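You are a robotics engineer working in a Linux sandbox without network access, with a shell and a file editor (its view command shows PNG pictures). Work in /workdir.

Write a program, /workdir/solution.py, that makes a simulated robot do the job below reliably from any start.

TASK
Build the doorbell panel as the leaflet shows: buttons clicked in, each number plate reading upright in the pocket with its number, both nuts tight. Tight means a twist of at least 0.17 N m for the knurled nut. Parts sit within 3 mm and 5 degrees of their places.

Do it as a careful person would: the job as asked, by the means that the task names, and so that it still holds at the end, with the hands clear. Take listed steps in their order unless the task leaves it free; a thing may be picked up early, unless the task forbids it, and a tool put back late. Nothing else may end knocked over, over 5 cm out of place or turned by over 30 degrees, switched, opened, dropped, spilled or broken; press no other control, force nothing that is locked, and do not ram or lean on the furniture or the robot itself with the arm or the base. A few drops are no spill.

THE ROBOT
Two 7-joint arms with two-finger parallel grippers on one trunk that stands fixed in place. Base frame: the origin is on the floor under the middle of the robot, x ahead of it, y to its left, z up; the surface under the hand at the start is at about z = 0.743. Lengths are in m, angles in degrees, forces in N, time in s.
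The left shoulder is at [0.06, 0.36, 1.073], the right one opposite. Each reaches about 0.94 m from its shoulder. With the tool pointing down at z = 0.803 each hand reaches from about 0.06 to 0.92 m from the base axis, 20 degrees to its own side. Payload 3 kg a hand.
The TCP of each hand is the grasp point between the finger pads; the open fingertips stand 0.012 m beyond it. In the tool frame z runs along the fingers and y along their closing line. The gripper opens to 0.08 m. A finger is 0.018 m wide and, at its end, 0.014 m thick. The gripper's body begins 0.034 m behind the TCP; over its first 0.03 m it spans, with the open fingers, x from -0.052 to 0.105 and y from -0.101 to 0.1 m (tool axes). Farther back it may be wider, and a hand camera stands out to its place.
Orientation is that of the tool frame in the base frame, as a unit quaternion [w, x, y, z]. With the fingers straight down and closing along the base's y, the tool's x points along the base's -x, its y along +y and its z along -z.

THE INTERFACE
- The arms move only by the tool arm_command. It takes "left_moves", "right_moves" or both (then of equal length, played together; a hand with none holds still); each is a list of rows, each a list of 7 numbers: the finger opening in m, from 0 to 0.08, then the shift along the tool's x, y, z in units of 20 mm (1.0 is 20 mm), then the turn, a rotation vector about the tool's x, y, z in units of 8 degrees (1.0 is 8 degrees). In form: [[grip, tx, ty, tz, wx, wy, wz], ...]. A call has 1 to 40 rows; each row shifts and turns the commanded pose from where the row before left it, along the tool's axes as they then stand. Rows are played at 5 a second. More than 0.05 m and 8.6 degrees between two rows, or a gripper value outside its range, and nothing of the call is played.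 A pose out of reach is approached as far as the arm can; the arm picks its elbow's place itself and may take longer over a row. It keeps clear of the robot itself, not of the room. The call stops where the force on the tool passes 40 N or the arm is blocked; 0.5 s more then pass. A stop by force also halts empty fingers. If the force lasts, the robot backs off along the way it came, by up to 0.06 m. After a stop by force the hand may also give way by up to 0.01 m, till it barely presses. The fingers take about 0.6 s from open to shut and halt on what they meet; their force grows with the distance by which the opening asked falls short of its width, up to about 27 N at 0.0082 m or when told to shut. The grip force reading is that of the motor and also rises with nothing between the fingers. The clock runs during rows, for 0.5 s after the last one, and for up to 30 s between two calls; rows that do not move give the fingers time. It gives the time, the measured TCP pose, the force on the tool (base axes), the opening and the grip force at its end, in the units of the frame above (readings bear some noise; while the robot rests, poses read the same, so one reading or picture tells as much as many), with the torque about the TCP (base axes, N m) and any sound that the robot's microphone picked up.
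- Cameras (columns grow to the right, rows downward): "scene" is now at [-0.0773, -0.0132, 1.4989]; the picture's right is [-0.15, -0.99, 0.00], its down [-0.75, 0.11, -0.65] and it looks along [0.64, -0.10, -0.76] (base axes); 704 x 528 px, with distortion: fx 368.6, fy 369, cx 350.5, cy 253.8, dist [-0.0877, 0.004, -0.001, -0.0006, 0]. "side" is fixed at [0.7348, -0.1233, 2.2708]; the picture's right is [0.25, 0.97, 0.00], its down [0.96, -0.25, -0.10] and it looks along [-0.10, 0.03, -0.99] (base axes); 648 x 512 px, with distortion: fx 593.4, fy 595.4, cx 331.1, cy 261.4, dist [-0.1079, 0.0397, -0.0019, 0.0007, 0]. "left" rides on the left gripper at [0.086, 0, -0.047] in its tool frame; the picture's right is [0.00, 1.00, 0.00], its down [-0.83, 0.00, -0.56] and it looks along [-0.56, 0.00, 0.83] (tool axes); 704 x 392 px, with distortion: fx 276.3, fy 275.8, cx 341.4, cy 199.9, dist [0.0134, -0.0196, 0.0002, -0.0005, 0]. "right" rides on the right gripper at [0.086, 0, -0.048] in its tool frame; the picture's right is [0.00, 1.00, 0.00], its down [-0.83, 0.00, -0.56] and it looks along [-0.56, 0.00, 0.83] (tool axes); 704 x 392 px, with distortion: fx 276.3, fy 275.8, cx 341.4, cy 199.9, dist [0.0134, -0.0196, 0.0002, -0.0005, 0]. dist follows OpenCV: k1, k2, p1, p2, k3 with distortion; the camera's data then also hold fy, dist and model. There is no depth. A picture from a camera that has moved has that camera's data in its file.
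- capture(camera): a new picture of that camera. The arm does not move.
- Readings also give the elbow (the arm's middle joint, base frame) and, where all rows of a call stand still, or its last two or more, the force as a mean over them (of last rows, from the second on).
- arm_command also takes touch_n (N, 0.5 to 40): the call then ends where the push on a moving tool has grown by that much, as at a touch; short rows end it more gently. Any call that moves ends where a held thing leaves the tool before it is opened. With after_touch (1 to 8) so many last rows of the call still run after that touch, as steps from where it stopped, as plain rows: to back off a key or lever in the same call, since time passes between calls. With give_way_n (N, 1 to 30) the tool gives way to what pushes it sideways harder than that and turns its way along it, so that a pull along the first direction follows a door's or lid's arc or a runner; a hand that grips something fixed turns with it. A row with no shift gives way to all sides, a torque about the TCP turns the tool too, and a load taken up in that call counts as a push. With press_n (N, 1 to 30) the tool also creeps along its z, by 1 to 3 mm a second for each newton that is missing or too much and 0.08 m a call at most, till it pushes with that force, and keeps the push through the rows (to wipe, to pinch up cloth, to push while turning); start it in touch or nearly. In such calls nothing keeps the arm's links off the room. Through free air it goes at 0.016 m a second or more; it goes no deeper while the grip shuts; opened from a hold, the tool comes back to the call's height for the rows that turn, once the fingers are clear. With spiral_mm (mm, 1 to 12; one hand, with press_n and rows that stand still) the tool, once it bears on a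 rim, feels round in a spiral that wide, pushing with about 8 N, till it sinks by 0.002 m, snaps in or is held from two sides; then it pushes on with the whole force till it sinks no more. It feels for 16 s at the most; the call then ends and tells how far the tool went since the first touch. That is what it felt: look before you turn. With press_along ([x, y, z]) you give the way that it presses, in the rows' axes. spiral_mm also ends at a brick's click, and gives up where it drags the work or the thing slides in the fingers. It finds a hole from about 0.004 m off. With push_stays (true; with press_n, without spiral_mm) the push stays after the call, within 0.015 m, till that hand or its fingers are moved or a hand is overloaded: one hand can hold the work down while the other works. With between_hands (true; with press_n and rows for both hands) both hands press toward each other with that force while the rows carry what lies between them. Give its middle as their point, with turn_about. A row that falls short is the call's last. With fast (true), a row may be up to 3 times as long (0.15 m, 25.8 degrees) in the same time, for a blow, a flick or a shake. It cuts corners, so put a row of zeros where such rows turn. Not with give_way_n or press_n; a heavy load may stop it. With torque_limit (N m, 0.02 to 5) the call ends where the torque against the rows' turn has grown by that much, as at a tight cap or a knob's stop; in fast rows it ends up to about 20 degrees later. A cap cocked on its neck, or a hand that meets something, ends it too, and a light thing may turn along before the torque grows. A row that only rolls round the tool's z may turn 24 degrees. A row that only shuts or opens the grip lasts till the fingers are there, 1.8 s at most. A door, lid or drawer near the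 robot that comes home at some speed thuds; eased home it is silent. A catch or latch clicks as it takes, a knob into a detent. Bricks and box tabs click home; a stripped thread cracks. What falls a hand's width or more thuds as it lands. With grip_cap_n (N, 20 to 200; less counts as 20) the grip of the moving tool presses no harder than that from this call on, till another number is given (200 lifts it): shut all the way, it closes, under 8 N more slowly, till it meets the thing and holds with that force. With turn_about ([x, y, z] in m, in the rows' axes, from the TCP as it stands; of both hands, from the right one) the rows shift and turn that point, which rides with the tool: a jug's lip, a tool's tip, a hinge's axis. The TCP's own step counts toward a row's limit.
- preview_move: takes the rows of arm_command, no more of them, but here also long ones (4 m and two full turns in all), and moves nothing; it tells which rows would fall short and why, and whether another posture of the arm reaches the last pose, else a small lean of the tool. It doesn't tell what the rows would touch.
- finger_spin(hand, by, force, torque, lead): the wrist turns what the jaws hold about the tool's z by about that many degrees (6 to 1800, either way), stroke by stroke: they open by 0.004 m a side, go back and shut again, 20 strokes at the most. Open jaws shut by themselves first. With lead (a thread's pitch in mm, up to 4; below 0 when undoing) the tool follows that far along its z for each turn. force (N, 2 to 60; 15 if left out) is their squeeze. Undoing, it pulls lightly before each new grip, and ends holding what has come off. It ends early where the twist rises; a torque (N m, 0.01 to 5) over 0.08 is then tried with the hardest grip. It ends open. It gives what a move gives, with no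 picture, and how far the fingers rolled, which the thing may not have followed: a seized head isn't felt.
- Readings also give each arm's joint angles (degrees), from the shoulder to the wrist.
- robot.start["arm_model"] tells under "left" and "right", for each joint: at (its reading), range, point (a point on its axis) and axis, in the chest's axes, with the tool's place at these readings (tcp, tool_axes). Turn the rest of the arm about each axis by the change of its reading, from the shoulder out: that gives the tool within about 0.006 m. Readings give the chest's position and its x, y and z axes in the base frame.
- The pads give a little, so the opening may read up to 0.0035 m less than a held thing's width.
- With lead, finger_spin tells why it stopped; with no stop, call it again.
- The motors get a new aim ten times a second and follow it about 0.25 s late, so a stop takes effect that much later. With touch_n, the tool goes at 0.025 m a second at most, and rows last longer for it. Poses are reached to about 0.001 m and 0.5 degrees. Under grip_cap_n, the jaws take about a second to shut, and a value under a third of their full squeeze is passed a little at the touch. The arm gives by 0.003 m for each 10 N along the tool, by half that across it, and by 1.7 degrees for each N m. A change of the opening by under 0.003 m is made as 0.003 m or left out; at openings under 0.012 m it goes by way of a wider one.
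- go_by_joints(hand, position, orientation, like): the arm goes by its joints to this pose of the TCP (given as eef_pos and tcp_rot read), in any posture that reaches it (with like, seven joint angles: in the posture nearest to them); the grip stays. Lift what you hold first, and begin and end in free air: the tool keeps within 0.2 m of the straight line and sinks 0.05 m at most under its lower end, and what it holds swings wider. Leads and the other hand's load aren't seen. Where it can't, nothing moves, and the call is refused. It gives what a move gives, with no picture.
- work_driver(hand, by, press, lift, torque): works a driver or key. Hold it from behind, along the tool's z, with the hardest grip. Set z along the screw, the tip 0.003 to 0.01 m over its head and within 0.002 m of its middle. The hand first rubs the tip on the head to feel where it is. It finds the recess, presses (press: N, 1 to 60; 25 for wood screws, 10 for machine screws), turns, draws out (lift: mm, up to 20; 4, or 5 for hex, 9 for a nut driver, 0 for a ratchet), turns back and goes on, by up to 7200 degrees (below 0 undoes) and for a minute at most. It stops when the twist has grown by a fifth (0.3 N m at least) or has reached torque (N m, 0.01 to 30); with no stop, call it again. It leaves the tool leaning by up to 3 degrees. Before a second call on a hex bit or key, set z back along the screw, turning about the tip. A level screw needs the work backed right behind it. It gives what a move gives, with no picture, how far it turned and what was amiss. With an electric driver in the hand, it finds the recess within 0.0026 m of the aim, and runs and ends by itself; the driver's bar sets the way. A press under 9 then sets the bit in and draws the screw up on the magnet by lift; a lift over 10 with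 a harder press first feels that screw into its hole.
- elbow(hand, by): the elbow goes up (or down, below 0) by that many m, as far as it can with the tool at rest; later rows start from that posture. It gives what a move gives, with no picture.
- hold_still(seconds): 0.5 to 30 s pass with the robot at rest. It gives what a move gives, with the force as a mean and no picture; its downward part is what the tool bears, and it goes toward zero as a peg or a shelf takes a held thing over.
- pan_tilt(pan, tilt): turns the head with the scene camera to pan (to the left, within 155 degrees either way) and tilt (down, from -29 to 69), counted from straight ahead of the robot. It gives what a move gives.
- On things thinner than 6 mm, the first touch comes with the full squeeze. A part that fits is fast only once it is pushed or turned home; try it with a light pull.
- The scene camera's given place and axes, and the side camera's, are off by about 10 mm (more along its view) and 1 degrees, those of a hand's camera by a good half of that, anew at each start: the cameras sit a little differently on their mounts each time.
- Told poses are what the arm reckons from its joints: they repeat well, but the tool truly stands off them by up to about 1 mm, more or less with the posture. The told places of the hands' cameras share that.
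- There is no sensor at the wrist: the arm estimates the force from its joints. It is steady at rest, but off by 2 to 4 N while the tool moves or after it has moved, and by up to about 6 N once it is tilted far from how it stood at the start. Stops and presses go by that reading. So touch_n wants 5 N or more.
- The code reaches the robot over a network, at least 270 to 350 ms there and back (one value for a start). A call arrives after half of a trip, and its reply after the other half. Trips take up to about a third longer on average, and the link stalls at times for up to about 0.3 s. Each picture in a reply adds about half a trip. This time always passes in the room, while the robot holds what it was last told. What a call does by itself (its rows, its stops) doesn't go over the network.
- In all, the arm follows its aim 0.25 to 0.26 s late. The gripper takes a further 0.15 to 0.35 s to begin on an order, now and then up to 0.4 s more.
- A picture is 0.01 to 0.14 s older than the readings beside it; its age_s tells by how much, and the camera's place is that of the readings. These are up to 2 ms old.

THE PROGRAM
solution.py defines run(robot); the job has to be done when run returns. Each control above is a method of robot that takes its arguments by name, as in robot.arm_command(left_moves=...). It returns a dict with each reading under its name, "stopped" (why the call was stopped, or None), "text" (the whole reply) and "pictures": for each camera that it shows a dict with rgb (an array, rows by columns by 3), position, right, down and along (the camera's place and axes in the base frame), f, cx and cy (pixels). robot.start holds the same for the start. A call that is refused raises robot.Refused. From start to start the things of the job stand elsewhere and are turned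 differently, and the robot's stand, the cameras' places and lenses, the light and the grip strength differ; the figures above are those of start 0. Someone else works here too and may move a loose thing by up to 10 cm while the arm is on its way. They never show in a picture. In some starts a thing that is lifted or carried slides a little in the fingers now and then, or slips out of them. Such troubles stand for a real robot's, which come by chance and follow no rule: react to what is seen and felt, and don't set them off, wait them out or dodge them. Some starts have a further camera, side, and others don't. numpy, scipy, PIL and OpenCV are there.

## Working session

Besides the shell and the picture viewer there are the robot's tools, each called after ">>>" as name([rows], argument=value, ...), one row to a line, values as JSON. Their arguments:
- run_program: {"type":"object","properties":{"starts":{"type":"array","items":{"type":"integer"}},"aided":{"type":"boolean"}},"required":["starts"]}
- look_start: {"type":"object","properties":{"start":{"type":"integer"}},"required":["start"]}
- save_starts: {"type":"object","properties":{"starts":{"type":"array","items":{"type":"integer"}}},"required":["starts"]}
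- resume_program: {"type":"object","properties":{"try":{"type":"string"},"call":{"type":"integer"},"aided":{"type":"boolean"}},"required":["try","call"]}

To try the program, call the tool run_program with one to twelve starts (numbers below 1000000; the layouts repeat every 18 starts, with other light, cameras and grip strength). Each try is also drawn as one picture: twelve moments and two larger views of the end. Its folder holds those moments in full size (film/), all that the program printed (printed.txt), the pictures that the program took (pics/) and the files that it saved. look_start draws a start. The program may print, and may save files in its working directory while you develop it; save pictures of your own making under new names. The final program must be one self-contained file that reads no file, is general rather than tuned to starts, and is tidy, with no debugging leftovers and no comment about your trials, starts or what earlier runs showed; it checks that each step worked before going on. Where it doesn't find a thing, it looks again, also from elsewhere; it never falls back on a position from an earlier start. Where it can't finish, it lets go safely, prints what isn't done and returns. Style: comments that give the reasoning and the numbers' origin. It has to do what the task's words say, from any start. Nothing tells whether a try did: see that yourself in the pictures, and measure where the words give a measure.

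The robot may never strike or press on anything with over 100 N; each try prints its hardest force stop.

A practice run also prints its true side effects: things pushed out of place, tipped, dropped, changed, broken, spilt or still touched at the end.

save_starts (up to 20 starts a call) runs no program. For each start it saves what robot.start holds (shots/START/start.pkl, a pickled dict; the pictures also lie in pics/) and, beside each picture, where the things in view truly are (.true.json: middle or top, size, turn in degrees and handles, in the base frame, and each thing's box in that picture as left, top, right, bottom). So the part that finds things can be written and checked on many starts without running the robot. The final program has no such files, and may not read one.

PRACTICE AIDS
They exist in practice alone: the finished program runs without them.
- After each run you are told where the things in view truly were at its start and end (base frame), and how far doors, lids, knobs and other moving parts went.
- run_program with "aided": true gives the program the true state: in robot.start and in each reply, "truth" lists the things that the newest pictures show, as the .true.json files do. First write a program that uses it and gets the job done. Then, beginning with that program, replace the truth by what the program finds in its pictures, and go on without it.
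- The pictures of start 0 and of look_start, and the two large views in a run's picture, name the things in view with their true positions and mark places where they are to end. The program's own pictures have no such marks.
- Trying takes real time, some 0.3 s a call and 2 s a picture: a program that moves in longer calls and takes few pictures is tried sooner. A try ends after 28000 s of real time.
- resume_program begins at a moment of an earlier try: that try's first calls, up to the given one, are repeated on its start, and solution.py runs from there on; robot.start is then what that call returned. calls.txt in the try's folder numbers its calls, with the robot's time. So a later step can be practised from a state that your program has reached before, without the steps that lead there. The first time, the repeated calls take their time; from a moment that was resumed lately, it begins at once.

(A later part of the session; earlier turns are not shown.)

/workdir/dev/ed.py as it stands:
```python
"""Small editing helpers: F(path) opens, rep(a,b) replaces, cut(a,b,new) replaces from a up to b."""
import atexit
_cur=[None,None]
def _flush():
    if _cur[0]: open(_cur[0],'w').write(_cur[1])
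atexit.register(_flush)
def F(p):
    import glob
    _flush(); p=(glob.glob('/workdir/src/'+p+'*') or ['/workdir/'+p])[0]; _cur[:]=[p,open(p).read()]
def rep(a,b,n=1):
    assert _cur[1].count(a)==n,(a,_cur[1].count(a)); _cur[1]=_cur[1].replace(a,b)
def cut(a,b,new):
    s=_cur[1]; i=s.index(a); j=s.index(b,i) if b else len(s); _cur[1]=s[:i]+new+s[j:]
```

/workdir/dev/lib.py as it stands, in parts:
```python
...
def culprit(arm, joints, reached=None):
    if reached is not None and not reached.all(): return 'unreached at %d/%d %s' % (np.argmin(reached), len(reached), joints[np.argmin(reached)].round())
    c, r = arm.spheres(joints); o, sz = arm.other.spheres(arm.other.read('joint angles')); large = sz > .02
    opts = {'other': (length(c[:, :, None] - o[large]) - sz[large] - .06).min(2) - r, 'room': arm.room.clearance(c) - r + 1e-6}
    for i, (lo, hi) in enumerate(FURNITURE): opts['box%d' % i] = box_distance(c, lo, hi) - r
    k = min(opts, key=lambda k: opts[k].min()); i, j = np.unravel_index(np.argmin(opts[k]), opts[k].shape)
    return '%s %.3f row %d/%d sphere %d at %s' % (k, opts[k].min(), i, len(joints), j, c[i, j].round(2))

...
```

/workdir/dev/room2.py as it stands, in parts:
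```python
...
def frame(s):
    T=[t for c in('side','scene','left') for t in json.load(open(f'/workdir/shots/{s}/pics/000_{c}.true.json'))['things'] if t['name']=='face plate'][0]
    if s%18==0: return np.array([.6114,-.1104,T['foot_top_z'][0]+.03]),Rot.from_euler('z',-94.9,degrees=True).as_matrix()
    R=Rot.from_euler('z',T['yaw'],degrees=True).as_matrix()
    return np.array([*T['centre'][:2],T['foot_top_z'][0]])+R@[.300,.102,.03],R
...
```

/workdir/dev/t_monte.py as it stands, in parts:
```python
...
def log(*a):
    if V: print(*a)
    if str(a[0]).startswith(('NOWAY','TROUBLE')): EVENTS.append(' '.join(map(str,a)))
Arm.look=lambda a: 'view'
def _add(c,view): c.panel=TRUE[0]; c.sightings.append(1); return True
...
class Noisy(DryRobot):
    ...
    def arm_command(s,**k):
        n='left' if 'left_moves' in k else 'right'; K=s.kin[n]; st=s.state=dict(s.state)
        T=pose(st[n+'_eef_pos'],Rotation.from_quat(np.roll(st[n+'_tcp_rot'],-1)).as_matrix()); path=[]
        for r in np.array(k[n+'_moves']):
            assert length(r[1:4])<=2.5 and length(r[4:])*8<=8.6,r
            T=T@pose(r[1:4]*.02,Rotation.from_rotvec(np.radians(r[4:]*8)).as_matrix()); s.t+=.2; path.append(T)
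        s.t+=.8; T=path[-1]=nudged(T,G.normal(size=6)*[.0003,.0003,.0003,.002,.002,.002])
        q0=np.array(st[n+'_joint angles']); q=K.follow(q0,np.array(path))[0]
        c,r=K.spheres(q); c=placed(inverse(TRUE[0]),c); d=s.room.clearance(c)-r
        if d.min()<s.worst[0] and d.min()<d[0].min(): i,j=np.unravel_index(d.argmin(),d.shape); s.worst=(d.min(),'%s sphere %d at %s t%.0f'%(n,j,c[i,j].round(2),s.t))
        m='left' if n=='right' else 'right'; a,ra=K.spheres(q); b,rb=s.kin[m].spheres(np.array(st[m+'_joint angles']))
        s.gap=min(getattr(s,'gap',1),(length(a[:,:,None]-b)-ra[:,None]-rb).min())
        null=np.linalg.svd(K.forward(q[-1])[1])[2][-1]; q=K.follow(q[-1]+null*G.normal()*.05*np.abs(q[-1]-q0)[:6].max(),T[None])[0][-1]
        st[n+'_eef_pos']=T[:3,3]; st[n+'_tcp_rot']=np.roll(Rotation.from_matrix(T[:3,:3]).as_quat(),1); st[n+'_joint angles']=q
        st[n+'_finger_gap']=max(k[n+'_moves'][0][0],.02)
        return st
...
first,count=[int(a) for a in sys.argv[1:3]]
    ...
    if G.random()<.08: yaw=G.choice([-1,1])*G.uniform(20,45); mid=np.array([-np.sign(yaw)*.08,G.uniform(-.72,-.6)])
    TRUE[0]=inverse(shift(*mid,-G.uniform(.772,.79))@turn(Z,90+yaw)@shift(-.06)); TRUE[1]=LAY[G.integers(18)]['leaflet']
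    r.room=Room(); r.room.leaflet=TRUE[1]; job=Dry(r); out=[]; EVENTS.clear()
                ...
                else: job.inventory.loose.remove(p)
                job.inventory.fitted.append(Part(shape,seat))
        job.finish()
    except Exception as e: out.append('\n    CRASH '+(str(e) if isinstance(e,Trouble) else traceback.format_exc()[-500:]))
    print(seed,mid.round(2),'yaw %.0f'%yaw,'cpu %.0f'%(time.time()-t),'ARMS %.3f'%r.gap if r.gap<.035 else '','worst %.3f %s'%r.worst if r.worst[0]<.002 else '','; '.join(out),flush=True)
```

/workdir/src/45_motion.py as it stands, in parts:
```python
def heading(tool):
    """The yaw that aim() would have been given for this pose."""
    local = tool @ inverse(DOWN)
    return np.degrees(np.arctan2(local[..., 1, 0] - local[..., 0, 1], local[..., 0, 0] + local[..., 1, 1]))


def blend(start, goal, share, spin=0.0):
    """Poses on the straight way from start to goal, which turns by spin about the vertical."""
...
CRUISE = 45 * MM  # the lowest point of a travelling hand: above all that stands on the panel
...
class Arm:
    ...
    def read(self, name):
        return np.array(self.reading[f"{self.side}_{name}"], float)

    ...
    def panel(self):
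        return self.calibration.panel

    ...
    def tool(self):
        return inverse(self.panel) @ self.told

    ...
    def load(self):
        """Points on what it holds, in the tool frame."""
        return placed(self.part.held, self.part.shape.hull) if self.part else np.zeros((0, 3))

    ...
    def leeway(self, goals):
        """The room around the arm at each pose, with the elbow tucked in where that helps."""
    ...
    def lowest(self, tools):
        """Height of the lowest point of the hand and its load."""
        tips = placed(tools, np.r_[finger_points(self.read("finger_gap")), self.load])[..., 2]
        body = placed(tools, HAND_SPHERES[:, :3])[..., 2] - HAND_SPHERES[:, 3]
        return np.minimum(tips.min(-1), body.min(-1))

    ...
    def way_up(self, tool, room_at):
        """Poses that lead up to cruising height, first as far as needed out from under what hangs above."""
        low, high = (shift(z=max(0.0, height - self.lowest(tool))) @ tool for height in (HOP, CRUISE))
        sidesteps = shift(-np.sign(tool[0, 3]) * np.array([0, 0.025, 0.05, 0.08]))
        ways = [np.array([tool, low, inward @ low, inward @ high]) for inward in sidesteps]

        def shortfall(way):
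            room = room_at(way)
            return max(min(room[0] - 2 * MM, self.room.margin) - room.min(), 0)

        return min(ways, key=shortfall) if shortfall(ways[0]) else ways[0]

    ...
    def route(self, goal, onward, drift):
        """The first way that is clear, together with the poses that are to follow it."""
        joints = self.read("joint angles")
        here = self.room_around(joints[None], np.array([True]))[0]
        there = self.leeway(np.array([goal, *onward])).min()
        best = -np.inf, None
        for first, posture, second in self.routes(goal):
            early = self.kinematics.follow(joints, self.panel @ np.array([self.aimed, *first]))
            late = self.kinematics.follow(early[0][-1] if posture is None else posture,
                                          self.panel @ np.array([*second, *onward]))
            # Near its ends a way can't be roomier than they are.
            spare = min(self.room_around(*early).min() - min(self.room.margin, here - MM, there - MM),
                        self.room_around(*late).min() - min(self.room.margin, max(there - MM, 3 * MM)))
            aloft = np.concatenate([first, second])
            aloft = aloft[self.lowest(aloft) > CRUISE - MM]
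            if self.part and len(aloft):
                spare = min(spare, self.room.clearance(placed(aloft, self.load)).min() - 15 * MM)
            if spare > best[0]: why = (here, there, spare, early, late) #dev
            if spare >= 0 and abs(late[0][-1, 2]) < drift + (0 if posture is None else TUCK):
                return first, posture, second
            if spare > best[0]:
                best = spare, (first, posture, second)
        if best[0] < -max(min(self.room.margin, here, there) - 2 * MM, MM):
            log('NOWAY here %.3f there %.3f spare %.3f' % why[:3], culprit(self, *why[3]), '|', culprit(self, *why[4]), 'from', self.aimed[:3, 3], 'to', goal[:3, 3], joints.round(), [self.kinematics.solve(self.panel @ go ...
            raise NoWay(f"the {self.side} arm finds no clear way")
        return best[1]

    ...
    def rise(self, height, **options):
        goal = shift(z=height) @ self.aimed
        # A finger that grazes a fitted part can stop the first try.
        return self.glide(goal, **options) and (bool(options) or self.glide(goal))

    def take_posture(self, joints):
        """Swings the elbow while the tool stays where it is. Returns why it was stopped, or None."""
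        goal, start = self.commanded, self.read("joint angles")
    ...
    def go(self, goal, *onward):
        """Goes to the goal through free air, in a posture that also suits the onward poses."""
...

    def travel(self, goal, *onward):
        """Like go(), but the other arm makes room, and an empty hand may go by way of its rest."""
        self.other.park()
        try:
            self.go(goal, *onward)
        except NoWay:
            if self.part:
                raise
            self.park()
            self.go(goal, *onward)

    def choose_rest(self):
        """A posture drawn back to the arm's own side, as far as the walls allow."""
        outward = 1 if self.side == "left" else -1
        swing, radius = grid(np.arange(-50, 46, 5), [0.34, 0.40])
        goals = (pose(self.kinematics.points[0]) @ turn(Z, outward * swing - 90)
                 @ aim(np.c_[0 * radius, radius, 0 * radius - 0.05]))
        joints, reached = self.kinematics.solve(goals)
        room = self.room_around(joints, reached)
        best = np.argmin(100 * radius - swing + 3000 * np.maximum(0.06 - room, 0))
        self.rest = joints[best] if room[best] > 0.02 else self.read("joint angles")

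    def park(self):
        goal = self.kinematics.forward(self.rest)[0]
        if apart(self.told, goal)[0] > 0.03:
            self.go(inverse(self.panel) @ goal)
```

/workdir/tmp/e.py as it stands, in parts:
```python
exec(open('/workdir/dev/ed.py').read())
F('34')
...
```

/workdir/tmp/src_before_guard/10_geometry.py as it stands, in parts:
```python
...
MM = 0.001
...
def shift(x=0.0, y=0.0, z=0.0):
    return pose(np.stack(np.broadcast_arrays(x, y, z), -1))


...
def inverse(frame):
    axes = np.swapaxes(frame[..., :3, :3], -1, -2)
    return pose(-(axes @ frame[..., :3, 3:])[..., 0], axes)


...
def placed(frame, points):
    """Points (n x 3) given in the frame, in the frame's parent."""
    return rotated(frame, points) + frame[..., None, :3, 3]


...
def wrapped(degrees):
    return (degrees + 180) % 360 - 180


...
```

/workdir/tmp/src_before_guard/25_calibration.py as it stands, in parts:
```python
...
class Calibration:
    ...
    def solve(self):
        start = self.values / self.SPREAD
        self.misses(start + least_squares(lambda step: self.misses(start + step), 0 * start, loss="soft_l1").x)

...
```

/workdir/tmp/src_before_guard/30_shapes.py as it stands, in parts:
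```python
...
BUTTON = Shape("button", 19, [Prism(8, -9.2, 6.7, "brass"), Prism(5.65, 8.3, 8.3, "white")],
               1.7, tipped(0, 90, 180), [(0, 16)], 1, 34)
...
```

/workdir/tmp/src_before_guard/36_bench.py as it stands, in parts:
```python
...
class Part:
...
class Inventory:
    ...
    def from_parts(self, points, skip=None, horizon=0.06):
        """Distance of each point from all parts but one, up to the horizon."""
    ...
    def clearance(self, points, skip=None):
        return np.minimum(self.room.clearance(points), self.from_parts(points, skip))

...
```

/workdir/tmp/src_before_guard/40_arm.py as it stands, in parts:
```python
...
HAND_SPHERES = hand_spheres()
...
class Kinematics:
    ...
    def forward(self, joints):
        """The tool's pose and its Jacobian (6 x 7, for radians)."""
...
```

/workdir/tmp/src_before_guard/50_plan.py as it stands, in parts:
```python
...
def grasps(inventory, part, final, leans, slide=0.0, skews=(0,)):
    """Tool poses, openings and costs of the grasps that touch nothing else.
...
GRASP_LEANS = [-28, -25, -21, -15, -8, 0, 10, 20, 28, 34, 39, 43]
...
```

```bash
cd /workdir && python3 - <<'E'
s=open('dev/t_monte.py').read()
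s=s.replace("""    if V: print(*a)
""","""    if V: print(*a)
    if os.environ.get('HOOK') and str(a[0]).startswith(os.environ.get('ON','TROUBLE')): exec(open(os.environ['HOOK']).read(),globals()); os._exit(0)
""")
open('dev/t_monte.py','w').write(s)
E
cat > tmp/h1.py <<'E'
print(mid,yaw)
for a in job.arms: print(a.side,'shoulder',a.shoulder,'rest',a.rest.round(), (inverse(a.panel)@a.kinematics.forward(a.rest)[0])[:3,3])
for p in job.inventory.loose:
    if p.shape is BUTTON:
        print(p.place*1000,p.tilt,p.frame[:3,2],p.troubles, job.inventory.from_parts(placed(p.frame,p.shape.hull),p).min())
        T,o,c=grasps(job.inventory,p,False,GRASP_LEANS); print(len(T))
        for a in job.arms:
            if len(T):
                l=a.leeway(T); i=l.argmax(); print(a.side,l.max(),culprit(a,*a.kinematics.solve(a.panel@T[i:i+1])))
sys.stdout.flush()
E
HOOK=tmp/h1.py OMP_NUM_THREADS=1 timeout 400 python3 -u dev/t_monte.py 510 1
```

```text
[-0.08  -0.699] 20.274750006888166
right shoulder [ 0.258 -0.575  0.285] rest [-40. -34.   0. 159.  -0.  55.  -0.] [ 0.372 -0.255  0.235]
left shoulder [-0.418 -0.824  0.285] rest [ 25. -22.   0. 150.  -0.  53.   0.] [-0.385 -0.426  0.235]
[-404.152  142.503  -29.798] 0.00011459665254114654 [0. 0. 1.] 0 0.03692588932047523
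541
right -1.0 unreached at 0/1 [  23.   85.    0.   16.   -2.   84. -203.]
left -1.0 unreached at 0/1 [  20.   86.    0.   17.    6.   80. -116.]
[-438.347   96.999  -20.798] 0.00011459665254114654 [0. 0. 1.] 0 0.041090918755390705
1528
right -1.0 unreached at 0/1 [26. 89.  0. 22. -3. 41.  6.]
left -1.0 unreached at 0/1 [ 22.  88.   0.  23. -22.  51.  53.]
[-351.231  142.836  -29.798] 0.00011459665254114654 [0. 0. 1.] 0 0.03703611007125576
530
right -1.0 unreached at 0/1 [  21.   85.    0.   17.   -2.   84. -198.]
left -1.0 unreached at 0/1 [  23.   86.    0.   17.    6.   81. -120.]
```

```bash
cd /workdir && python3 - <<'E'
exec(open('/workdir/dev/lib.py').read())
LAY,PANELS=pickle.load(open('/workdir/tmp/layouts.pkl','rb'))
by={}
for s,P in sorted(PANELS.items()):
    I=inverse(P); m=placed(I,[[.06,0,1.073]])[0]; l=placed(I,[[.06,.36,1.073]])[0]
    by.setdefault(s%18,[]).append('%d:(%.0f,%.0f,%.0f|%.0f)'%(s,m[0]*100,m[1]*100,np.degrees(np.arctan2(I[1,0],I[0,0]))-90,l[0]*100))
for k in by: print(k,' '.join(by[k]))
E
```

```text
0 0:(-6,-56,5|-42) 18:(-6,-56,5|-42) 36:(-6,-56,5|-42) 54:(-6,-56,5|-42) 72:(-6,-56,5|-42)
1 1:(-6,-58,-6|-42) 19:(-6,-58,-6|-42) 37:(-6,-58,-6|-42) 55:(-6,-58,-6|-42) 73:(-6,-58,-6|-42)
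2 2:(0,-54,-5|-36) 20:(0,-54,-5|-36) 38:(0,-54,-5|-36) 56:(0,-54,-5|-36) 74:(0,-54,-5|-36)
3 3:(-3,-65,7|-39) 21:(-3,-65,7|-39) 39:(-3,-65,7|-39) 57:(-3,-65,7|-39) 75:(-3,-65,7|-39)
4 4:(9,-53,-3|-27) 22:(9,-53,-3|-27) 40:(4,-43,-3|-32) 58:(9,-53,-3|-27) 76:(9,-53,-3|-27)
5 5:(-2,-60,-6|-38) 23:(-7,-50,-6|-43) 41:(-2,-60,-6|-38) 59:(-7,-50,-6|-43) 77:(-7,-50,-6|-43)
6 6:(-4,-62,-5|-40) 24:(-4,-62,-5|-40) 42:(-4,-62,-5|-40) 60:(-4,-62,-5|-40) 78:(-4,-62,-5|-40)
7 7:(1,-58,3|-35) 25:(1,-58,3|-35) 43:(1,-58,3|-35) 61:(1,-58,3|-35) 79:(1,-58,3|-35)
8 8:(6,-60,-1|-30) 26:(6,-60,-1|-30) 44:(6,-60,-1|-30) 62:(6,-60,-1|-30) 80:(6,-60,-1|-30)
9 9:(10,-69,-6|-26) 27:(10,-69,-6|-26) 45:(10,-69,-6|-26) 63:(10,-69,-6|-26) 81:(10,-69,-6|-26) 99999:(10,-69,-6|-26)
10 10:(-5,-61,-6|-41) 28:(-5,-61,-6|-41) 46:(-5,-61,-6|-41) 64:(-5,-61,-6|-41) 82:(-5,-61,-6|-41) 1000:(-5,-61,-6|-41)
11 11:(-1,-53,6|-37) 29:(-1,-53,6|-37) 47:(-1,-53,6|-37) 65:(-1,-53,6|-37) 83:(-1,-53,6|-37) 1001:(-1,-53,6|-37)
12 12:(5,-53,2|-31) 30:(5,-53,2|-31) 48:(5,-53,2|-31) 66:(5,-53,2|-31) 84:(5,-53,2|-31)
13 13:(-10,-71,43|-36) 31:(-1,-54,-2|-36) 49:(-1,-54,-2|-36) 67:(-10,-71,43|-36) 85:(-10,-71,43|-36) 103:(-10,-71,43|-36) 121:(-1,-54,-2|-36)
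14 14:(8,-55,-7|-28) 32:(8,-55,-7|-28) 50:(8,-55,-7|-28) 68:(8,-55,-7|-28) 5000:(8,-55,-7|-28)
15 15:(9,-68,-0|-27) 33:(9,-68,-0|-27) 51:(9,-68,-0|-27) 69:(9,-68,-0|-27) 5001:(9,-68,-0|-27)
16 16:(5,-62,-5|-31) 34:(5,-62,-5|-31) 52:(5,-62,-5|-31) 70:(5,-62,-5|-31)
17 17:(-4,-54,-3|-40) 35:(-4,-54,-3|-40) 53:(-4,-54,-3|-40) 71:(-4,-54,-3|-40)
```

```bash
cd /workdir && python3 - <<'E'
exec(open('/workdir/dev/ed.py').read())
F('45')
cut('''    def travel(self, goal, *onward):''','''    def choose_rest(self):''','''    def go_in_stages(self, goal, *onward):
        """Like go(), but where the elbow would drift into something, it goes half way and plans anew."""
        for _ in range(3):
            try:
                return self.go(goal, *onward)
            except NoWay:
                halfway = blend(self.aimed, goal, 0.5, wrapped(heading(goal) - heading(self.aimed)))
                self.go(shift(z=max(0.0, CRUISE - self.lowest(halfway))) @ halfway)
        return self.go(goal, *onward)

    def travel(self, goal, *onward):
        """Goes to the goal once the other arm has made room. An empty hand may go by way of its rest."""
        self.other.park()
        try:
            self.go_in_stages(goal, *onward)
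        except NoWay:
            if self.part:
                raise
            self.park()
            self.go(goal, *onward)

''')
rep("""            self.go(inverse(self.panel) @ goal)""","""            self.go_in_stages(inverse(self.panel) @ goal)""")
F('dev/t_monte.py')
rep("""    TRUE[0]=inverse""","""    if seed>=1000: yaw=G.uniform(-8,8); mid=np.array([G.uniform(-.1,-.05) if seed%3 else G.uniform(.08,.12),G.uniform(-.70,-.45)])
    TRUE[0]=inverse""")
rep("""                job.inventory.fitted.append(Part(shape,seat))
""","""                job.inventory.fitted.append(Part(shape,seat))
                if str(out).count('FAILED')>1: break
""")
E
(for s in 401 521; do OMP_NUM_THREADS=1 timeout 250 python3 -u dev/t_monte.py $s 1; done > tmp/mc_a.txt 2>&1 &) ; OMP_NUM_THREADS=1 timeout 400 python3 -u dev/t_monte.py 525 1 -v > tmp/mc_b.txt 2>&1; sleep 100; cat tmp/mc_a.txt | cut -c1-260; echo; grep -c NOWAY tmp/mc_b.txt; grep NOWAY tmp/mc_b.txt | head -8 | cut -c1-260; grep -A6 "^525" tmp/mc_b.txt | cut -c1-260
```

```text
401 [-0.07 -0.49] yaw -2 cpu 23  worst -0.008 right sphere 73 at [ 0.57 -0.15  0.13] t547 arms 2, setup events 0; plate 6: 1 troubles
521 [ 0.01 -0.68] yaw -4 cpu 103   arms 2, setup events 0; 
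    FAILED the right arm finds no clear way: [534. -79.   3.] tilt 100 yaw 32 carries 0; 
      NOWAY here 0.008 there 0.133 spare -0.009 box5 -0.001 row 1/20 sphere 9 at [ 0.55 -0.18  0.13] | box5 0.133 row 0/1 sphere 34 at [ 0.41 -0.11  0.14] from [ 0.523 -0.087  0.018] to [ 0.321 -0.128  0.09 ] [ 25.  43. -34. 118.  -6.  

1
NOWAY here 0.048 there 0.031 spare -0.019 box10 -0.004 row 18/19 sphere 4 at [-0.52 -0.61  0.6 ] | box10 -0.001 row 4/5 sphere 4 at [-0.52 -0.74  0.58] from [-0.011  0.054  0.044] to [-0.45  -0.291  0.235] [ 26.  61.  -7.  62.  34.  51. 100.] [array([-10., -34
525 [-0.08 -0.68] yaw -7 cpu 64   arms 2, setup events 0
```

```bash
cd /workdir && python3 - <<'E'
exec(open('/workdir/dev/ed.py').read())
F('45')
rep("""        ways = [np.array([tool, low, inward @ low, inward @ high]) for inward in sidesteps]
""","""        ways = [np.array([tool, slant @ low, inward @ low, inward @ high])
                for slant in sidesteps[:2] for inward in slant @ sidesteps]
""")
rep("""        goal = shift(z=height) @ self.aimed
        # A finger""","""        goal = shift(z=height) @ self.aimed
        centres = placed(np.array([self.aimed, goal]), HAND_SPHERES[:, :3])
        now, then = (self.room.clearance(centres) - HAND_SPHERES[:, 3]).min(1)
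        if then < min(now - MM, 3 * MM):  # a hand that leans in under the letter boxes comes out at a slant
            goal = shift(-np.sign(goal[0, 3]) * height) @ goal
        # A finger""")
E
grep -n "rise(" src/*.py
(for s in 401 521; do OMP_NUM_THREADS=1 timeout 250 python3 -u dev/t_monte.py $s 1; done > tmp/mc_a.txt 2>&1 ; OMP_NUM_THREADS=1 python3 -u dev/t_monte.py 1000 24 >> tmp/mc_a.txt 2>&1 &) ; (OMP_NUM_THREADS=1 python3 -u dev/t_monte.py 1030 27 > tmp/mc_b.txt 2>&1 &); sleep 400; cat tmp/mc_a.txt tmp/mc_b.txt | cut -c1-260
```

```text
src/45_motion.py:270:    def rise(self, height, **options):
src/60_job.py:238:        arm.rise(0.02)
src/60_job.py:260:        arm.rise(0.03)
src/60_job.py:326:            arm.rise(goal[2, 3] + 0.01 - arm.aimed[2, 3])
src/60_job.py:359:                arm.rise(0.02)
src/60_job.py:422:            arm.rise(0.02)
src/60_job.py:430:            if not arm.rise(0.015, touch_n=TOUCH):  # if it is fast already, it takes 11 N to lift the panel with it
src/60_job.py:436:            arm.rise(0.03)
src/60_job.py:496:                        arm.rise(0.03)
src/60_job.py:509:                arm.rise(max(0.0, CRUISE - arm.lowest(arm.tool)), touch_n=FIRM_TOUCH)
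401 [-0.07 -0.49] yaw -2 cpu 21  worst -0.008 right sphere 73 at [ 0.57 -0.15  0.13] t547 arms 2, setup events 0; plate 6: 1 troubles
521 [ 0.01 -0.68] yaw -4 cpu 71   arms 2, setup events 0
1000 [-0.09 -0.51] yaw -5 cpu 20   arms 2, setup events 0
1001 [-0.09 -0.65] yaw -6 cpu 46   arms 2, setup events 0
1002 [ 0.09 -0.67] yaw 1 cpu 48   arms 2, setup events 0
1003 [-0.08 -0.55] yaw 4 cpu 25   arms 2, setup events 0; plate 8: 1 troubles
1004 [-0.09 -0.56] yaw 5 cpu 88   arms 2, setup events 3
1005 [ 0.09 -0.58] yaw 8 cpu 19   arms 2, setup events 0
1006 [-0.08 -0.61] yaw -3 cpu 29   arms 2, setup events 0
1007 [-0.08 -0.65] yaw 6 cpu 48   arms 2, setup events 0
1030 [-0.09 -0.69] yaw 3 cpu 97   arms 2, setup events 0; 
    FAILED there is no way to grasp the plate 8: [247. 227. -31.] tilt 0 yaw 20 carries 0
1031 [-0.1  -0.63] yaw 3 cpu 74 ARMS 0.031  arms 2, setup events 0
1032 [ 0.08 -0.64] yaw -2 cpu 54   arms 2, setup events 0
1033 [-0.07 -0.63] yaw 6 cpu 66   arms 2, setup events 0
1034 [-0.1  -0.66] yaw -6 cpu 61   arms 2, setup events 0
1035 [ 0.11 -0.58] yaw -8 cpu 42   arms 2, setup events 0
```

```bash
cd /workdir && sed "s/^        m='left' if n==/        if d.min()<-.002: print([f.name for f in traceback.extract_stack()][-7:], d.min(1).round(3), placed(inverse(TRUE[0]),np.array(path)[:,:3,3]).round(3)[[0,1,2,3,4,-1]] if len(path)>5 else '')\n&/" dev/t_monte.py > tmp/monte_dbg.py && OMP_NUM_THREADS=1 python3 tmp/monte_dbg.py 401 1 -v | grep -B8 -A14 "^\['" | cut -c1-330 | head -60
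```

```text
PLAN plate 5 right ('direct', 11, 0, np.float64(0.0325))
inserted plate 5 short -3.2 [0.203 0.105]
PLAN plate 6 right ('direct', 100, 0, np.float64(0.0325))
NOWAY here 0.022 there 0.026 spare -0.023 box5 -0.008 row 3/27 sphere 73 at [ 0.57 -0.15  0.13] | box15 0.026 row 2/3 sphere 63 at [ 0.13 -0.01  0.06] from [ 0.474 -0.179  0.001] to [0.085 0.018 0.045] [  13.   17.  -30.  157.   45.   12. -162.] [array([ 24.,  24.,   0., 126.,   0.,  30., 112.]), array([ 65.,  32., -40., 124.,  
NOWAY here 0.022 there 0.107 spare -0.023 box5 -0.008 row 3/15 sphere 73 at [ 0.57 -0.15  0.13] | box2 0.107 row 0/1 sphere 34 at [ 0.19 -0.07  0.11] from [ 0.474 -0.179  0.001] to [ 0.28  -0.08   0.065] [  13.   17.  -30.  157.   45.   12. -162.] [array([   3.,    5.,    0.,  153.,    0.,   22., -183.]), array([  46.,    7.,  -
TROUBLE the right arm finds no clear way
set down [ 0.02  -0.145 -0.01 ] heading -40 tilt 0
NOWAY here 0.022 there 0.021 spare -0.023 box5 -0.008 row 3/21 sphere 73 at [ 0.57 -0.15  0.13] | box2 0.021 row 4/5 sphere 66 at [ 0.   -0.07  0.03] from [ 0.474 -0.179  0.001] to [ 0.02  -0.145  0.005] [  13.   17.  -30.  157.   45.   12. -162.] [array([ 39.,  19.,   0., 147.,  -0.,  15.,  78.]), array([ 87.,  27., -40., 143.,
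['travel', 'go_in_stages', 'go', 'play', 'send', 'call', 'arm_command'] [ 0.022  0.022  0.009 -0.008  0.002  0.026  0.052  0.079  0.107  0.126  0.126  0.126  0.124  0.124] [[ 0.474 -0.179  0.001]
 [ 0.474 -0.179  0.014]
 [ 0.474 -0.179  0.04 ]
 [ 0.474 -0.179  0.065]
 [ 0.449 -0.177  0.065]
 [ 0.247 -0.163  0.065]]
PLAN plate 6 right ('direct', -40, 0, np.float64(0.0325))
inserted plate 6 short -2.4 [-0.272 -0.37 ]
PLAN plate 7 right ('direct', 58, 0, np.float64(0.0325))
inserted plate 7 short -3.2 [0.141 0.174]
PLAN plate 8 right ('direct', -20, 0, np.float64(0.0325))
inserted plate 8 short -3.5 [-0.102  0.394]
PLAN face plate left ('direct', 0, 0, np.float64(0.028))
inserted face plate short -2.8 [-0.192 -0.048]
PLAN nut right ('direct', 9, 0, np.float64(0.0386))
```

```bash
cd /workdir && python3 - <<'E'
exec(open('/workdir/dev/ed.py').read())
F('45')
rep("""        sidesteps = shift(-np.sign(tool[0, 3]) * np.array([0, 0.025, 0.05, 0.08]))
        ways = [np.array([tool, slant @ low, inward @ low, inward @ high])
                for slant in sidesteps[:2] for inward in slant @ sidesteps]
""","""        inward = -np.sign(tool[0, 3])
        ways = [np.array([tool, shift(inward * slant) @ low, *(shift(inward * (slant + step), ahead * step) @ [low, high])])
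                for slant in (0, 0.025) for ahead in (0, 1, -1) for step in (0, 0.025, 0.05, 0.08)]
""")
rep("""        there = self.leeway(np.array([goal, *onward])).min()
""","""        there = max(self.leeway(np.array([goal, *onward])).min(), 4 * MM)
""")
rep("""min(self.room.margin, max(there - MM, 3 * MM)))""","""min(self.room.margin, there - MM))""")
E
OMP_NUM_THREADS=1 python3 tmp/monte_dbg.py 401 1 -v | grep  "^\['\|NOWAY\|^401" | cut -c1-330 | head -60;  cat tmp/mc_a.txt tmp/mc_b.txt | cut -c1-260
```

```text
401 [-0.07 -0.49] yaw -2 cpu 25   arms 2, setup events 0
401 [-0.07 -0.49] yaw -2 cpu 21  worst -0.008 right sphere 73 at [ 0.57 -0.15  0.13] t547 arms 2, setup events 0; plate 6: 1 troubles
521 [ 0.01 -0.68] yaw -4 cpu 71   arms 2, setup events 0
1000 [-0.09 -0.51] yaw -5 cpu 20   arms 2, setup events 0
1001 [-0.09 -0.65] yaw -6 cpu 46   arms 2, setup events 0
1002 [ 0.09 -0.67] yaw 1 cpu 48   arms 2, setup events 0
1003 [-0.08 -0.55] yaw 4 cpu 25   arms 2, setup events 0; plate 8: 1 troubles
1004 [-0.09 -0.56] yaw 5 cpu 88   arms 2, setup events 3
1005 [ 0.09 -0.58] yaw 8 cpu 19   arms 2, setup events 0
1006 [-0.08 -0.61] yaw -3 cpu 29   arms 2, setup events 0
1007 [-0.08 -0.65] yaw 6 cpu 48   arms 2, setup events 0
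1030 [-0.09 -0.69] yaw 3 cpu 97   arms 2, setup events 0; 
    FAILED there is no way to grasp the plate 8: [247. 227. -31.] tilt 0 yaw 20 carries 0
1031 [-0.1  -0.63] yaw 3 cpu 74 ARMS 0.031  arms 2, setup events 0
1032 [ 0.08 -0.64] yaw -2 cpu 54   arms 2, setup events 0
1033 [-0.07 -0.63] yaw 6 cpu 66   arms 2, setup events 0
1034 [-0.1  -0.66] yaw -6 cpu 61   arms 2, setup events 0
1035 [ 0.11 -0.58] yaw -8 cpu 42   arms 2, setup events 0
1036 [-0.09 -0.5 ] yaw -2 cpu 30   arms 2, setup events 0
1037 [-0.06 -0.49] yaw 4 cpu 40   arms 2, setup events 0
```

```bash
cd /workdir && pkill -f t_monte; (OMP_NUM_THREADS=1 python3 -u dev/t_monte.py 1008 22 > tmp/mc_a.txt 2>&1 &) ; (OMP_NUM_THREADS=1 python3 -u dev/t_monte.py 530 30 > tmp/mc_b.txt 2>&1 &); cat src/34_find.py
```

```text
RANDOM = np.random.default_rng(0)
LEVEL = np.array([3 * MM, 3 * MM, 0.3 * MM, 0.01, 0.01, 6])  # spreads for a part that lies flat
ANY_WAY = np.array([3 * MM, 3 * MM, 3 * MM, 10, 10, 10])
# The strokes of "FLAT" on a label, and a bar for the digit: x, y of both ends in mm.
LETTERING = np.array([[-13, -2.7, -13, 2.8], [-13, 2.6, -9.6, 2.6], [-13, 0, -9.8, 0], [-7.7, 2.8, -7.7, -2.4],
                      [-7.7, -2.4, -4.2, -2.4], [-3, -2.7, -0.7, 2.8], [-0.7, 2.8, 1.7, -2.7], [-2, -1, 0.7, -1],
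                      [2.1, 2.6, 6.5, 2.6], [4.3, 2.6, 4.3, -2.7], [11.7, 2.6, 11.7, -2.6]]) * MM


def ground_height(points):
    heights = np.where(inside(points, MAT), MAT_Z, BENCH_Z)
    on_panel = inside(points, [-PANEL_HALF, PANEL_HALF])
    spots = points[on_panel][:, None, :2]
    heights[on_panel] = FLOOR * ((np.abs(spots - POCKETS) < POCKET_HALF).all(2) | (length(spots - SOCKETS) < SOCKET_RADIUS)
                                 | (length(spots - SPEAKER_WELL) < WELL_RADIUS)).any(1)
    return heights


def lowered(shape, frames, surface=ground_height):
    """The frames moved up or down till the part touches the surface."""
    points = placed(frames, np.r_[shape.hull, shape.skin])
    return shift(z=(surface(points) - points[..., 2]).max(-1)) @ frames


def colour_match(shape, frames, views):
    """For each frame, how much of the part's area shows the right colours, and how much shows."""
    matching, shown = 0, 1e-6
    for view in views:
        labels = view.labels(placed(frames, shape.skin))
        areas = shape.shown(placed(inverse(frames), view.eye[None])[:, 0]) * (labels > 0) / len(views)
        matching += np.sum(areas * shape.evidence[np.arange(len(shape.skin)), labels], 1)
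        shown += areas.sum(1)
    return matching, shown


def edge_match(shape, frames, views):
    """For frames that differ little, the share of the part's edges that the pictures confirm."""
    found, expected = 0.0, 1e-6
    for view in views:
        points, tangents, trust = shape.visible_edges(placed(inverse(frames[0]), view.eye[None])[0])
        trust = trust * view.sees(placed(frames[0], points))
        normals = view.across(placed(frames[0], points), rotated(frames[0], tangents))[1]
        found += np.tanh(view.contrast(view.project(placed(frames, points)), normals) / 0.09) @ trust
        expected += trust.sum()
    return found / expected


def quality(shape, frame, views):
    """Near 1 for a true fit, under 0.5 for a false one."""
    matching, shown = colour_match(shape, frame[None], views)
    return np.cbrt(matching / np.maximum(shown, 0.4) * edge_match(shape, frame[None], views) ** 2)[0]


def climb(score, frame, spread, rounds=5):
    """Random search for a higher score, in steps that shrink. The spread is as for refine()."""
    for size in np.geomspace(1, 0.25, rounds):
        moves = RANDOM.normal(size=(36, 6)) * np.r_[spread[:3], np.radians(spread[3:])] * size
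        moves[0] = 0
        trials = nudged(frame, moves)
        frame = trials[np.argmax(score(trials))]
    return frame


def likeness(shape, frames, views):
    return 0.6 * colour_match(shape, frames, views)[0] + edge_match(shape, frames, views)


def ways_to_lie(shape, place, surface):
    """For each way of lying near a place: poses (by heading first), and whether they are level."""
    ring = turn(Z, np.arange(0, 360, 45))[:, :3, 0]
    spots = place * [1, 1, 0] + 0.25 * shape.radius * np.r_[[0 * X], ring]
    grounds = surface(place + shape.radius * np.array([0.8 * ring, 0.4 * ring]))
    for rest in shape.rests:
        yaws = [0] if shape.round and abs(rest[2, 2]) > 0.99 else np.arange(0, 360, 15)
        turned = turn(Z, yaws)[:, None] @ rest
        for ground in np.unique(grounds):
            yield pose(spots + (ground - placed(rest, shape.hull)[:, 2].min()) * Z) @ turned, True
        if np.ptp(grounds):  # it may lean on the step
            leans, downhill = ((15, 30, 55) if rest[2, 2] > 0.99 else (20,)), ring
            if shape is FACE_PLATE:
                leans, downhill = (6, 10, 16), unit(-(grounds[:1] - grounds[0].mean()) @ ring)
            for lean in leans:
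                tipping = turn(np.cross(Z, downhill), lean)[:, None]
                yield lowered(shape, pose(spots) @ tipping @ turned[:, None], surface), False


def locate(shape, place, views, surface, effort=2):
    """The pose of a part near a place, however it lies. More effort follows up more guesses."""
    def by_colour(frames):
        return colour_match(shape, frames, views)[0]

    def by_both(frames):
        return likeness(shape, frames, views)

    def spread(level):
        step, lean = 0.1 * shape.radius, 0 if level else shape.wobble
        return np.array([step, step, lean * 0.15 * MM, lean, lean, 4 + shape.wobble])

    def finish(frame, level):
        for size in (0.5, 0.12) if shape is FACE_PLATE else (0.5,):
            frame = climb(by_both, frame, size * spread(level), 4)
        frame = refine(shape, frame, views, LEVEL if level else ANY_WAY, (3, 2, 1.5))
        # A free fit always scores a little higher, so it has to be clearly better.
        return by_both(frame[None])[0] - (0 if level else 0.06), frame

    guesses = []
    for frames, level in ways_to_lie(shape, place, surface):
        # Colours hardly tell one end from the other, so each range of headings gets a guess.
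        for sector in np.array_split(frames, min(len(frames), effort)):
            sector = sector.reshape(-1, 4, 4)
            frame = climb(by_colour, sector[np.argmax(by_colour(sector))], spread(level), 3)
            guesses.append((by_both(frame[None])[0], frame, level))
    fits = [finish(frame, level) for _, frame, level in sorted(guesses, key=lambda guess: -guess[0])[:effort + 1]]
    best = max(fits, key=lambda fit: fit[0])
    leaning = finish(best[1], False)  # on another part
    locate.fits = [(round(float(s), 2), round(angle_between(f[:3, 2], Z))) for s, f in fits + [leaning]] #dev
    return leaning[1] if leaning[0] > best[0] + 0.03 else best[1]


def agreed_places(points, votes, views):
    """Those of the points at which the votes of the views that see them peak, the surest first."""
    share = votes / np.maximum(sum(view.sees(points) for view in views), 3)
    peaks = (share >= maximum_filter(share, 7)) & (share > 0.2)
    return points[peaks][np.argsort(-share[peaks])]


def ringed_places(radius, views):
    """Points over the panel around which the views show a level ring of that radius."""
    points = np.array([plane(-PANEL_HALF, PANEL_HALF, 1.5 * MM, z) for z in np.arange(9, 38, 2) * MM], np.float32)
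    votes = sum(np.tanh(view.contrast(*view.across(points + radius * outward, np.cross(Z, outward))) / 0.06) / 18
                for view in views for outward in turn(Z, np.arange(18) * 20)[:, :3, 0])
    return agreed_places(points, votes, views)


def dull_places(radius, views):
    """Points over the face plate where the views show a patch of steel that is darker than the rest."""
    points, votes = plane(-PANEL_HALF, PANEL_HALF, 1.5 * MM, 16 * MM), 0
    for view in views:
        size, bright = radius * view.focal[0] / view.eye[2], np.log(view.rgb.max(2) + np.float32(20))
        steel = np.zeros_like(bright)
        view.paint(steel, BACK_PANEL.hull * [1, 1, 0], 1)
        steel *= length(tints(blurred(view.rgb, 1)) - view.cast) < 0.2
        around = blurred(bright * steel, 1.5 * size) / (blurred(steel, 1.5 * size) + 1e-3)
        dullness = blurred(np.clip((around - bright) / 0.25, -1, 1) * steel, 0.45 * size)
        votes = votes + sample(dullness, view.project(points)) * view.sees(points)
    return agreed_places(points, votes, views)


def locate_on_panel(shape, views, surface):
    """The pose of the speaker or a nut on the panel, from its edges alone; or None."""
    face, by_edges = shape.prisms[-1], functools.partial(edge_match, shape, views=views)
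    leans = plane((-90, -90), (90, 90), 15).reshape(-1, 3)
    leans = turn(leans[length(leans) <= 90], 1.0)
    ends = np.array(tipped(0, 180) if shape is NUT else tipped(0))[:, None]
    # The speaker's rim and a nut's hole show as rings. A nut on its side doesn't mirror the light.
    guesses = [(pose(place) @ leans @ shift(z=-abs(face.top)) @ ends).reshape(-1, 4, 4)
               for place in ringed_places(face.half[0], views)[:12]]
    for place in dull_places(shape.radius, views)[:4] if shape is NUT else []:
        spots = pose(place) @ shift(*grid(*[np.arange(-4, 5, 2) * MM] * 3))
        guesses.append(np.array([spots[np.argmax(by_edges(spots @ way))] @ way for way in (leans @ ends).reshape(-1, 4, 4)]))
    fits = []
    for frames in guesses:
        afloat = (frames - lowered(shape, frames, surface))[:, 2, 3]
        resting = frames[(afloat > -5 * MM) & (afloat < 10 * MM)]  # a nut may hang on its stud
        for frame in sorted(resting, key=lambda frame: -by_edges(frame[None])[0])[:3]:
            frame = refine(shape, climb(by_edges, frame, ANY_WAY / 3, 4), views, ANY_WAY, (3, 2, 1.5))
            fits.append((by_edges(frame[None])[0], frame))
    locate_on_panel.fits = [(round(float(e), 2), (f[:3, 3] * 1000).round().tolist(), round(angle_between(f[:3, 2], Z))) for e, f in fits] #dev
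    log('RING', shape.name, len(views), sorted(locate_on_panel.fits)[::-1][:6:2]) #dev
    share, frame = max(fits, key=lambda fit: fit[0], default=(0, None))
    return frame if share > 0.45 else None  # over half of a true fit's edges show, about a third of a false one's


def legibility(frame, views):
    """Above zero if the plate's label reads along its x axis, below if it reads the other way."""
    window = plane((-14.5 * MM, -4 * MM), (14.5 * MM, 4 * MM), 0.5 * MM, 8.2 * MM).reshape(-1, 3)
    share = np.linspace(0, 1, 12)[:, None, None]
    strokes = (share * LETTERING[:, :2] + (1 - share) * LETTERING[:, 2:]).reshape(-1, 2)
    ink = np.exp(-(length(window[:, None, :2] - strokes).min(1) / MM) ** 2)
    points, votes = placed(frame, window), [0.0]
    for view in views:
        if view.sees(points).all() and angle_between(view.eye - frame[:3, 3], frame[:3, 2]) < 70:
            dark = -view.colours(points).mean(1)
            votes.append(np.corrcoef(dark, ink)[0, 1] - np.corrcoef(dark, ink[::-1])[0, 1])
    return max(votes, key=abs)


def best_views(views, place, count=3):
    """The views that show a place best: from near by and from above."""
    showing = [view for view in views if view.sees(place + 12 * MM * np.array([X, -X, Y, -Y])).all()]
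    return sorted(showing, key=lambda view: length(view.eye - place) ** 2 / (view.eye - place)[2])[:count]


def likely_places(shape, views, raster):
    """Points of the raster where the views agree on the part's main colour, the surest first."""
    table = np.maximum(EVIDENCE[shape.prisms[0].material], 0)
    votes, weights = 0, 1e-9
    for view in views:
        labels = view.labels(raster)
        weight = (labels > 0) * unit(view.eye - raster)[..., 2] ** 2
        votes, weights = votes + weight * table[labels], weights + weight
    step = raster[0, 1, 0] - raster[0, 0, 0]
    core, around = (blurred((votes / np.maximum(weights, 0.5)) ** 2, share * shape.radius / step)
                    for share in (0.35, 1.2))
    heat = core - around
    peaks = (heat >= cv2.dilate(heat, np.ones((5, 5)))) & (heat > 0.08)
    return raster[peaks][np.argsort(-heat[peaks])]


def find_leaflet(views):
    """The middle of the leaflet's lower edge, with z up along the paper; or None."""
    x, z = grid(np.linspace(-0.57, 0.57, 58) * LEAFLET_SIZE[0], np.array([-15, -9, -4, 4, 9, 15, 40]) * MM)
    paper = np.where((np.abs(x) < LEAFLET_SIZE[0] / 2) & (z > 0), 1, -1)
    table = EVIDENCE["white"].round()

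    def score(frames):
        labels = np.array([view.labels(placed(frames, np.c_[x, 0 * x, z])) for view in views])
        return np.mean(table[labels].sum(0) / np.maximum((labels > 0).sum(0), 1) * paper, 1)

    across, back, yaw = grid(np.arange(-0.2, 0.21, 0.05), np.arange(0.15, 0.36, 0.012), np.arange(-24, 25, 4))
    frames = shift(across, back, BENCH_Z) @ turn(Z, yaw) @ turn(X, -LEAFLET_LEAN)
    frame = climb(score, frames[np.argmax(score(frames))], [0.025, 0.006, 0, 0, 0, 2], 9)
    return frame if score(frame[None])[0] > 0.6 else None
```

View /workdir/tmp/a.png

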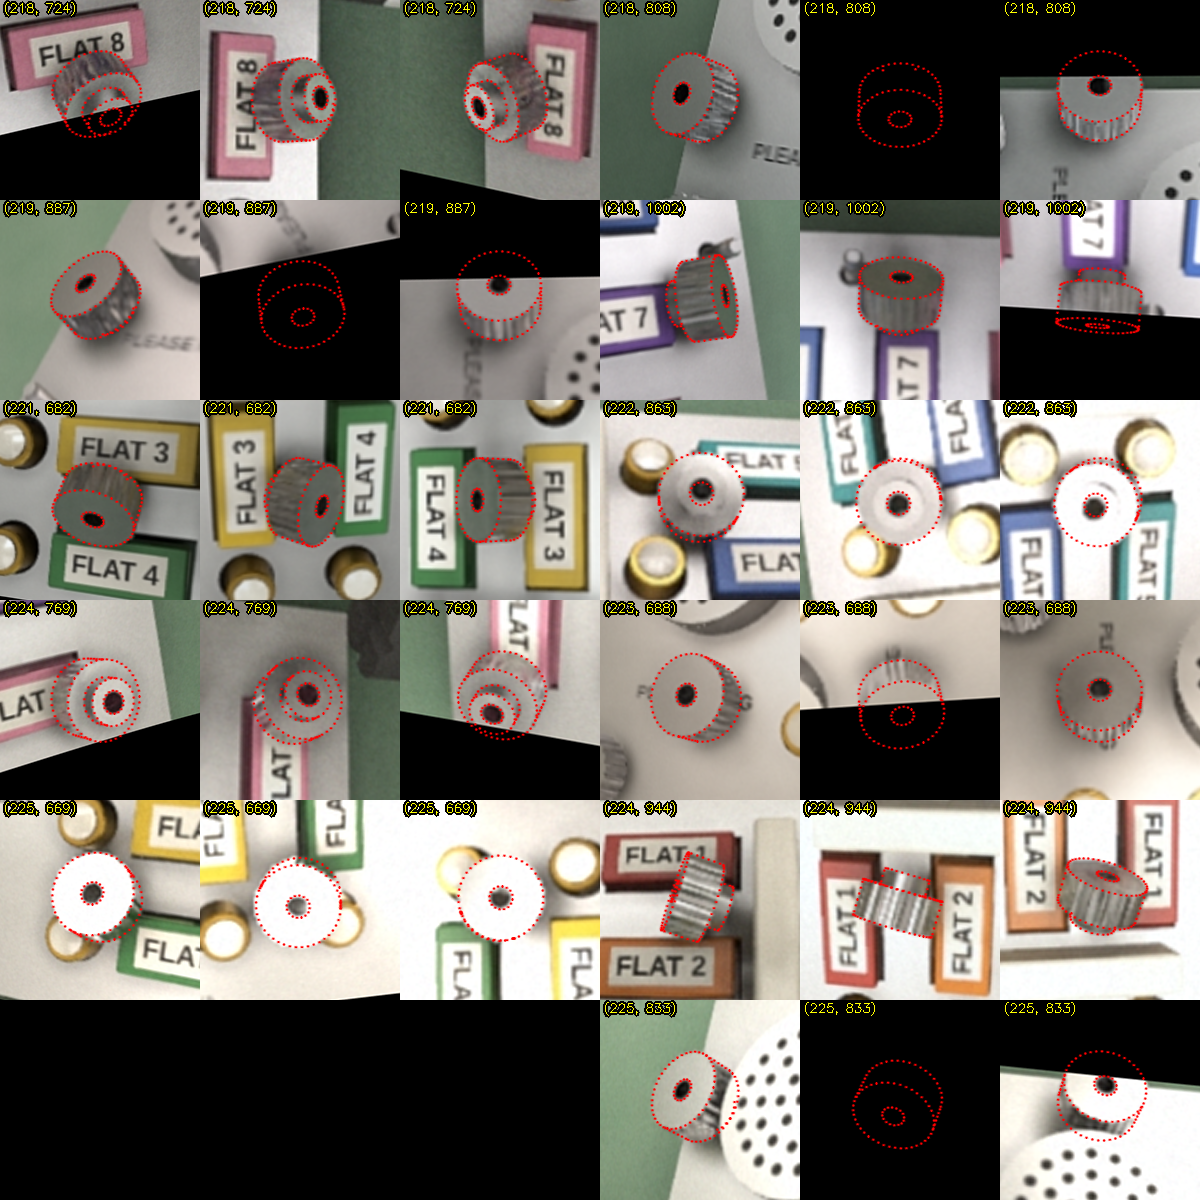

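```bash
cd /workdir && sleep 500; cat tmp/mc_a.txt tmp/mc_b.txt | cut -c1-260
```

```text
1008 [ 0.1  -0.69] yaw 6 cpu 152   arms 2, setup events 0; 
    FAILED the plate 1 can't be brought to its place: [  20. -170.  -22.] tilt 0 yaw 0 carries 18
1009 [-0.07 -0.58] yaw 2 cpu 26   arms 2, setup events 0
1010 [-0.08 -0.56] yaw 4 cpu 25   arms 2, setup events 0
1011 [ 0.1  -0.45] yaw -2 cpu 27   arms 2, setup events 0
1012 [-0.07 -0.67] yaw 3 cpu 51   arms 2, setup events 0
1013 [-0.07 -0.56] yaw -4 cpu 25   arms 2, setup events 1
1014 [ 0.11 -0.54] yaw -4 cpu 47   arms 2, setup events 0
1015 [-0.08 -0.62] yaw 3 cpu 34   arms 2, setup events 0
1016 [-0.05 -0.56] yaw -0 cpu 11   arms 2, setup events 0
1017 [ 0.09 -0.66] yaw -0 cpu 77   arms 2, setup events 0
1018 [-0.09 -0.55] yaw 3 cpu 15   arms 2, setup events 0
1019 [-0.09 -0.67] yaw 3 cpu 49   arms 2, setup events 0
1020 [ 0.1  -0.56] yaw -1 cpu 23   arms 2, setup events 0
1021 [-0.06 -0.56] yaw 7 cpu 38   arms 2, setup events 0
1022 [-0.06 -0.61] yaw 4 cpu 22   arms 2, setup events 0
1023 [ 0.08 -0.63] yaw -4 cpu 34   arms 2, setup events 0
1024 [-0.06 -0.5 ] yaw -7 cpu 20   arms 2, setup events 0
530 [ 0.09 -0.56] yaw -6 cpu 35   arms 2, setup events 0
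531 [ 0.01 -0.5 ] yaw 7 cpu 34   arms 2, setup events 0
532 [-0.08 -0.48] yaw -7 cpu 27   arms 2, setup events 0
533 [ 0.09 -0.62] yaw 2 cpu 49   arms 2, setup events 0
534 [-0.06 -0.46] yaw 7 cpu 41   arms 2, setup events 0
535 [-0.03 -0.54] yaw -4 cpu 25   arms 2, setup events 0
536 [-0.06 -0.49] yaw -6 cpu 18   arms 2, setup events 0
537 [-0.02 -0.57] yaw 6 cpu 23   arms 2, setup events 0
538 [ 0.08 -0.7 ] yaw 7 cpu 181   arms 2, setup events 0; 
    FAILED the speaker can't be brought to its place: [  20. -146.  -22.] tilt 0 yaw 40 carries 18
539 [ 0.05 -0.63] yaw -1 cpu 43   arms 2, setup events 0
540 [-0.07 -0.45] yaw -3 cpu 27   arms 2, setup events 0
541 [-0.03 -0.56] yaw -2 cpu 41   arms 2, setup events 0
542 [-0.08 -0.69] yaw 6 cpu 97   arms 2, setup events 0; 
    FAILED the face plate can't be brought to its place: [-306. -145.  -18.] tilt 0 yaw -0 carries 18
543 [ 0.   -0.59] yaw 3 cpu 26   arms 2, setup events 0
```

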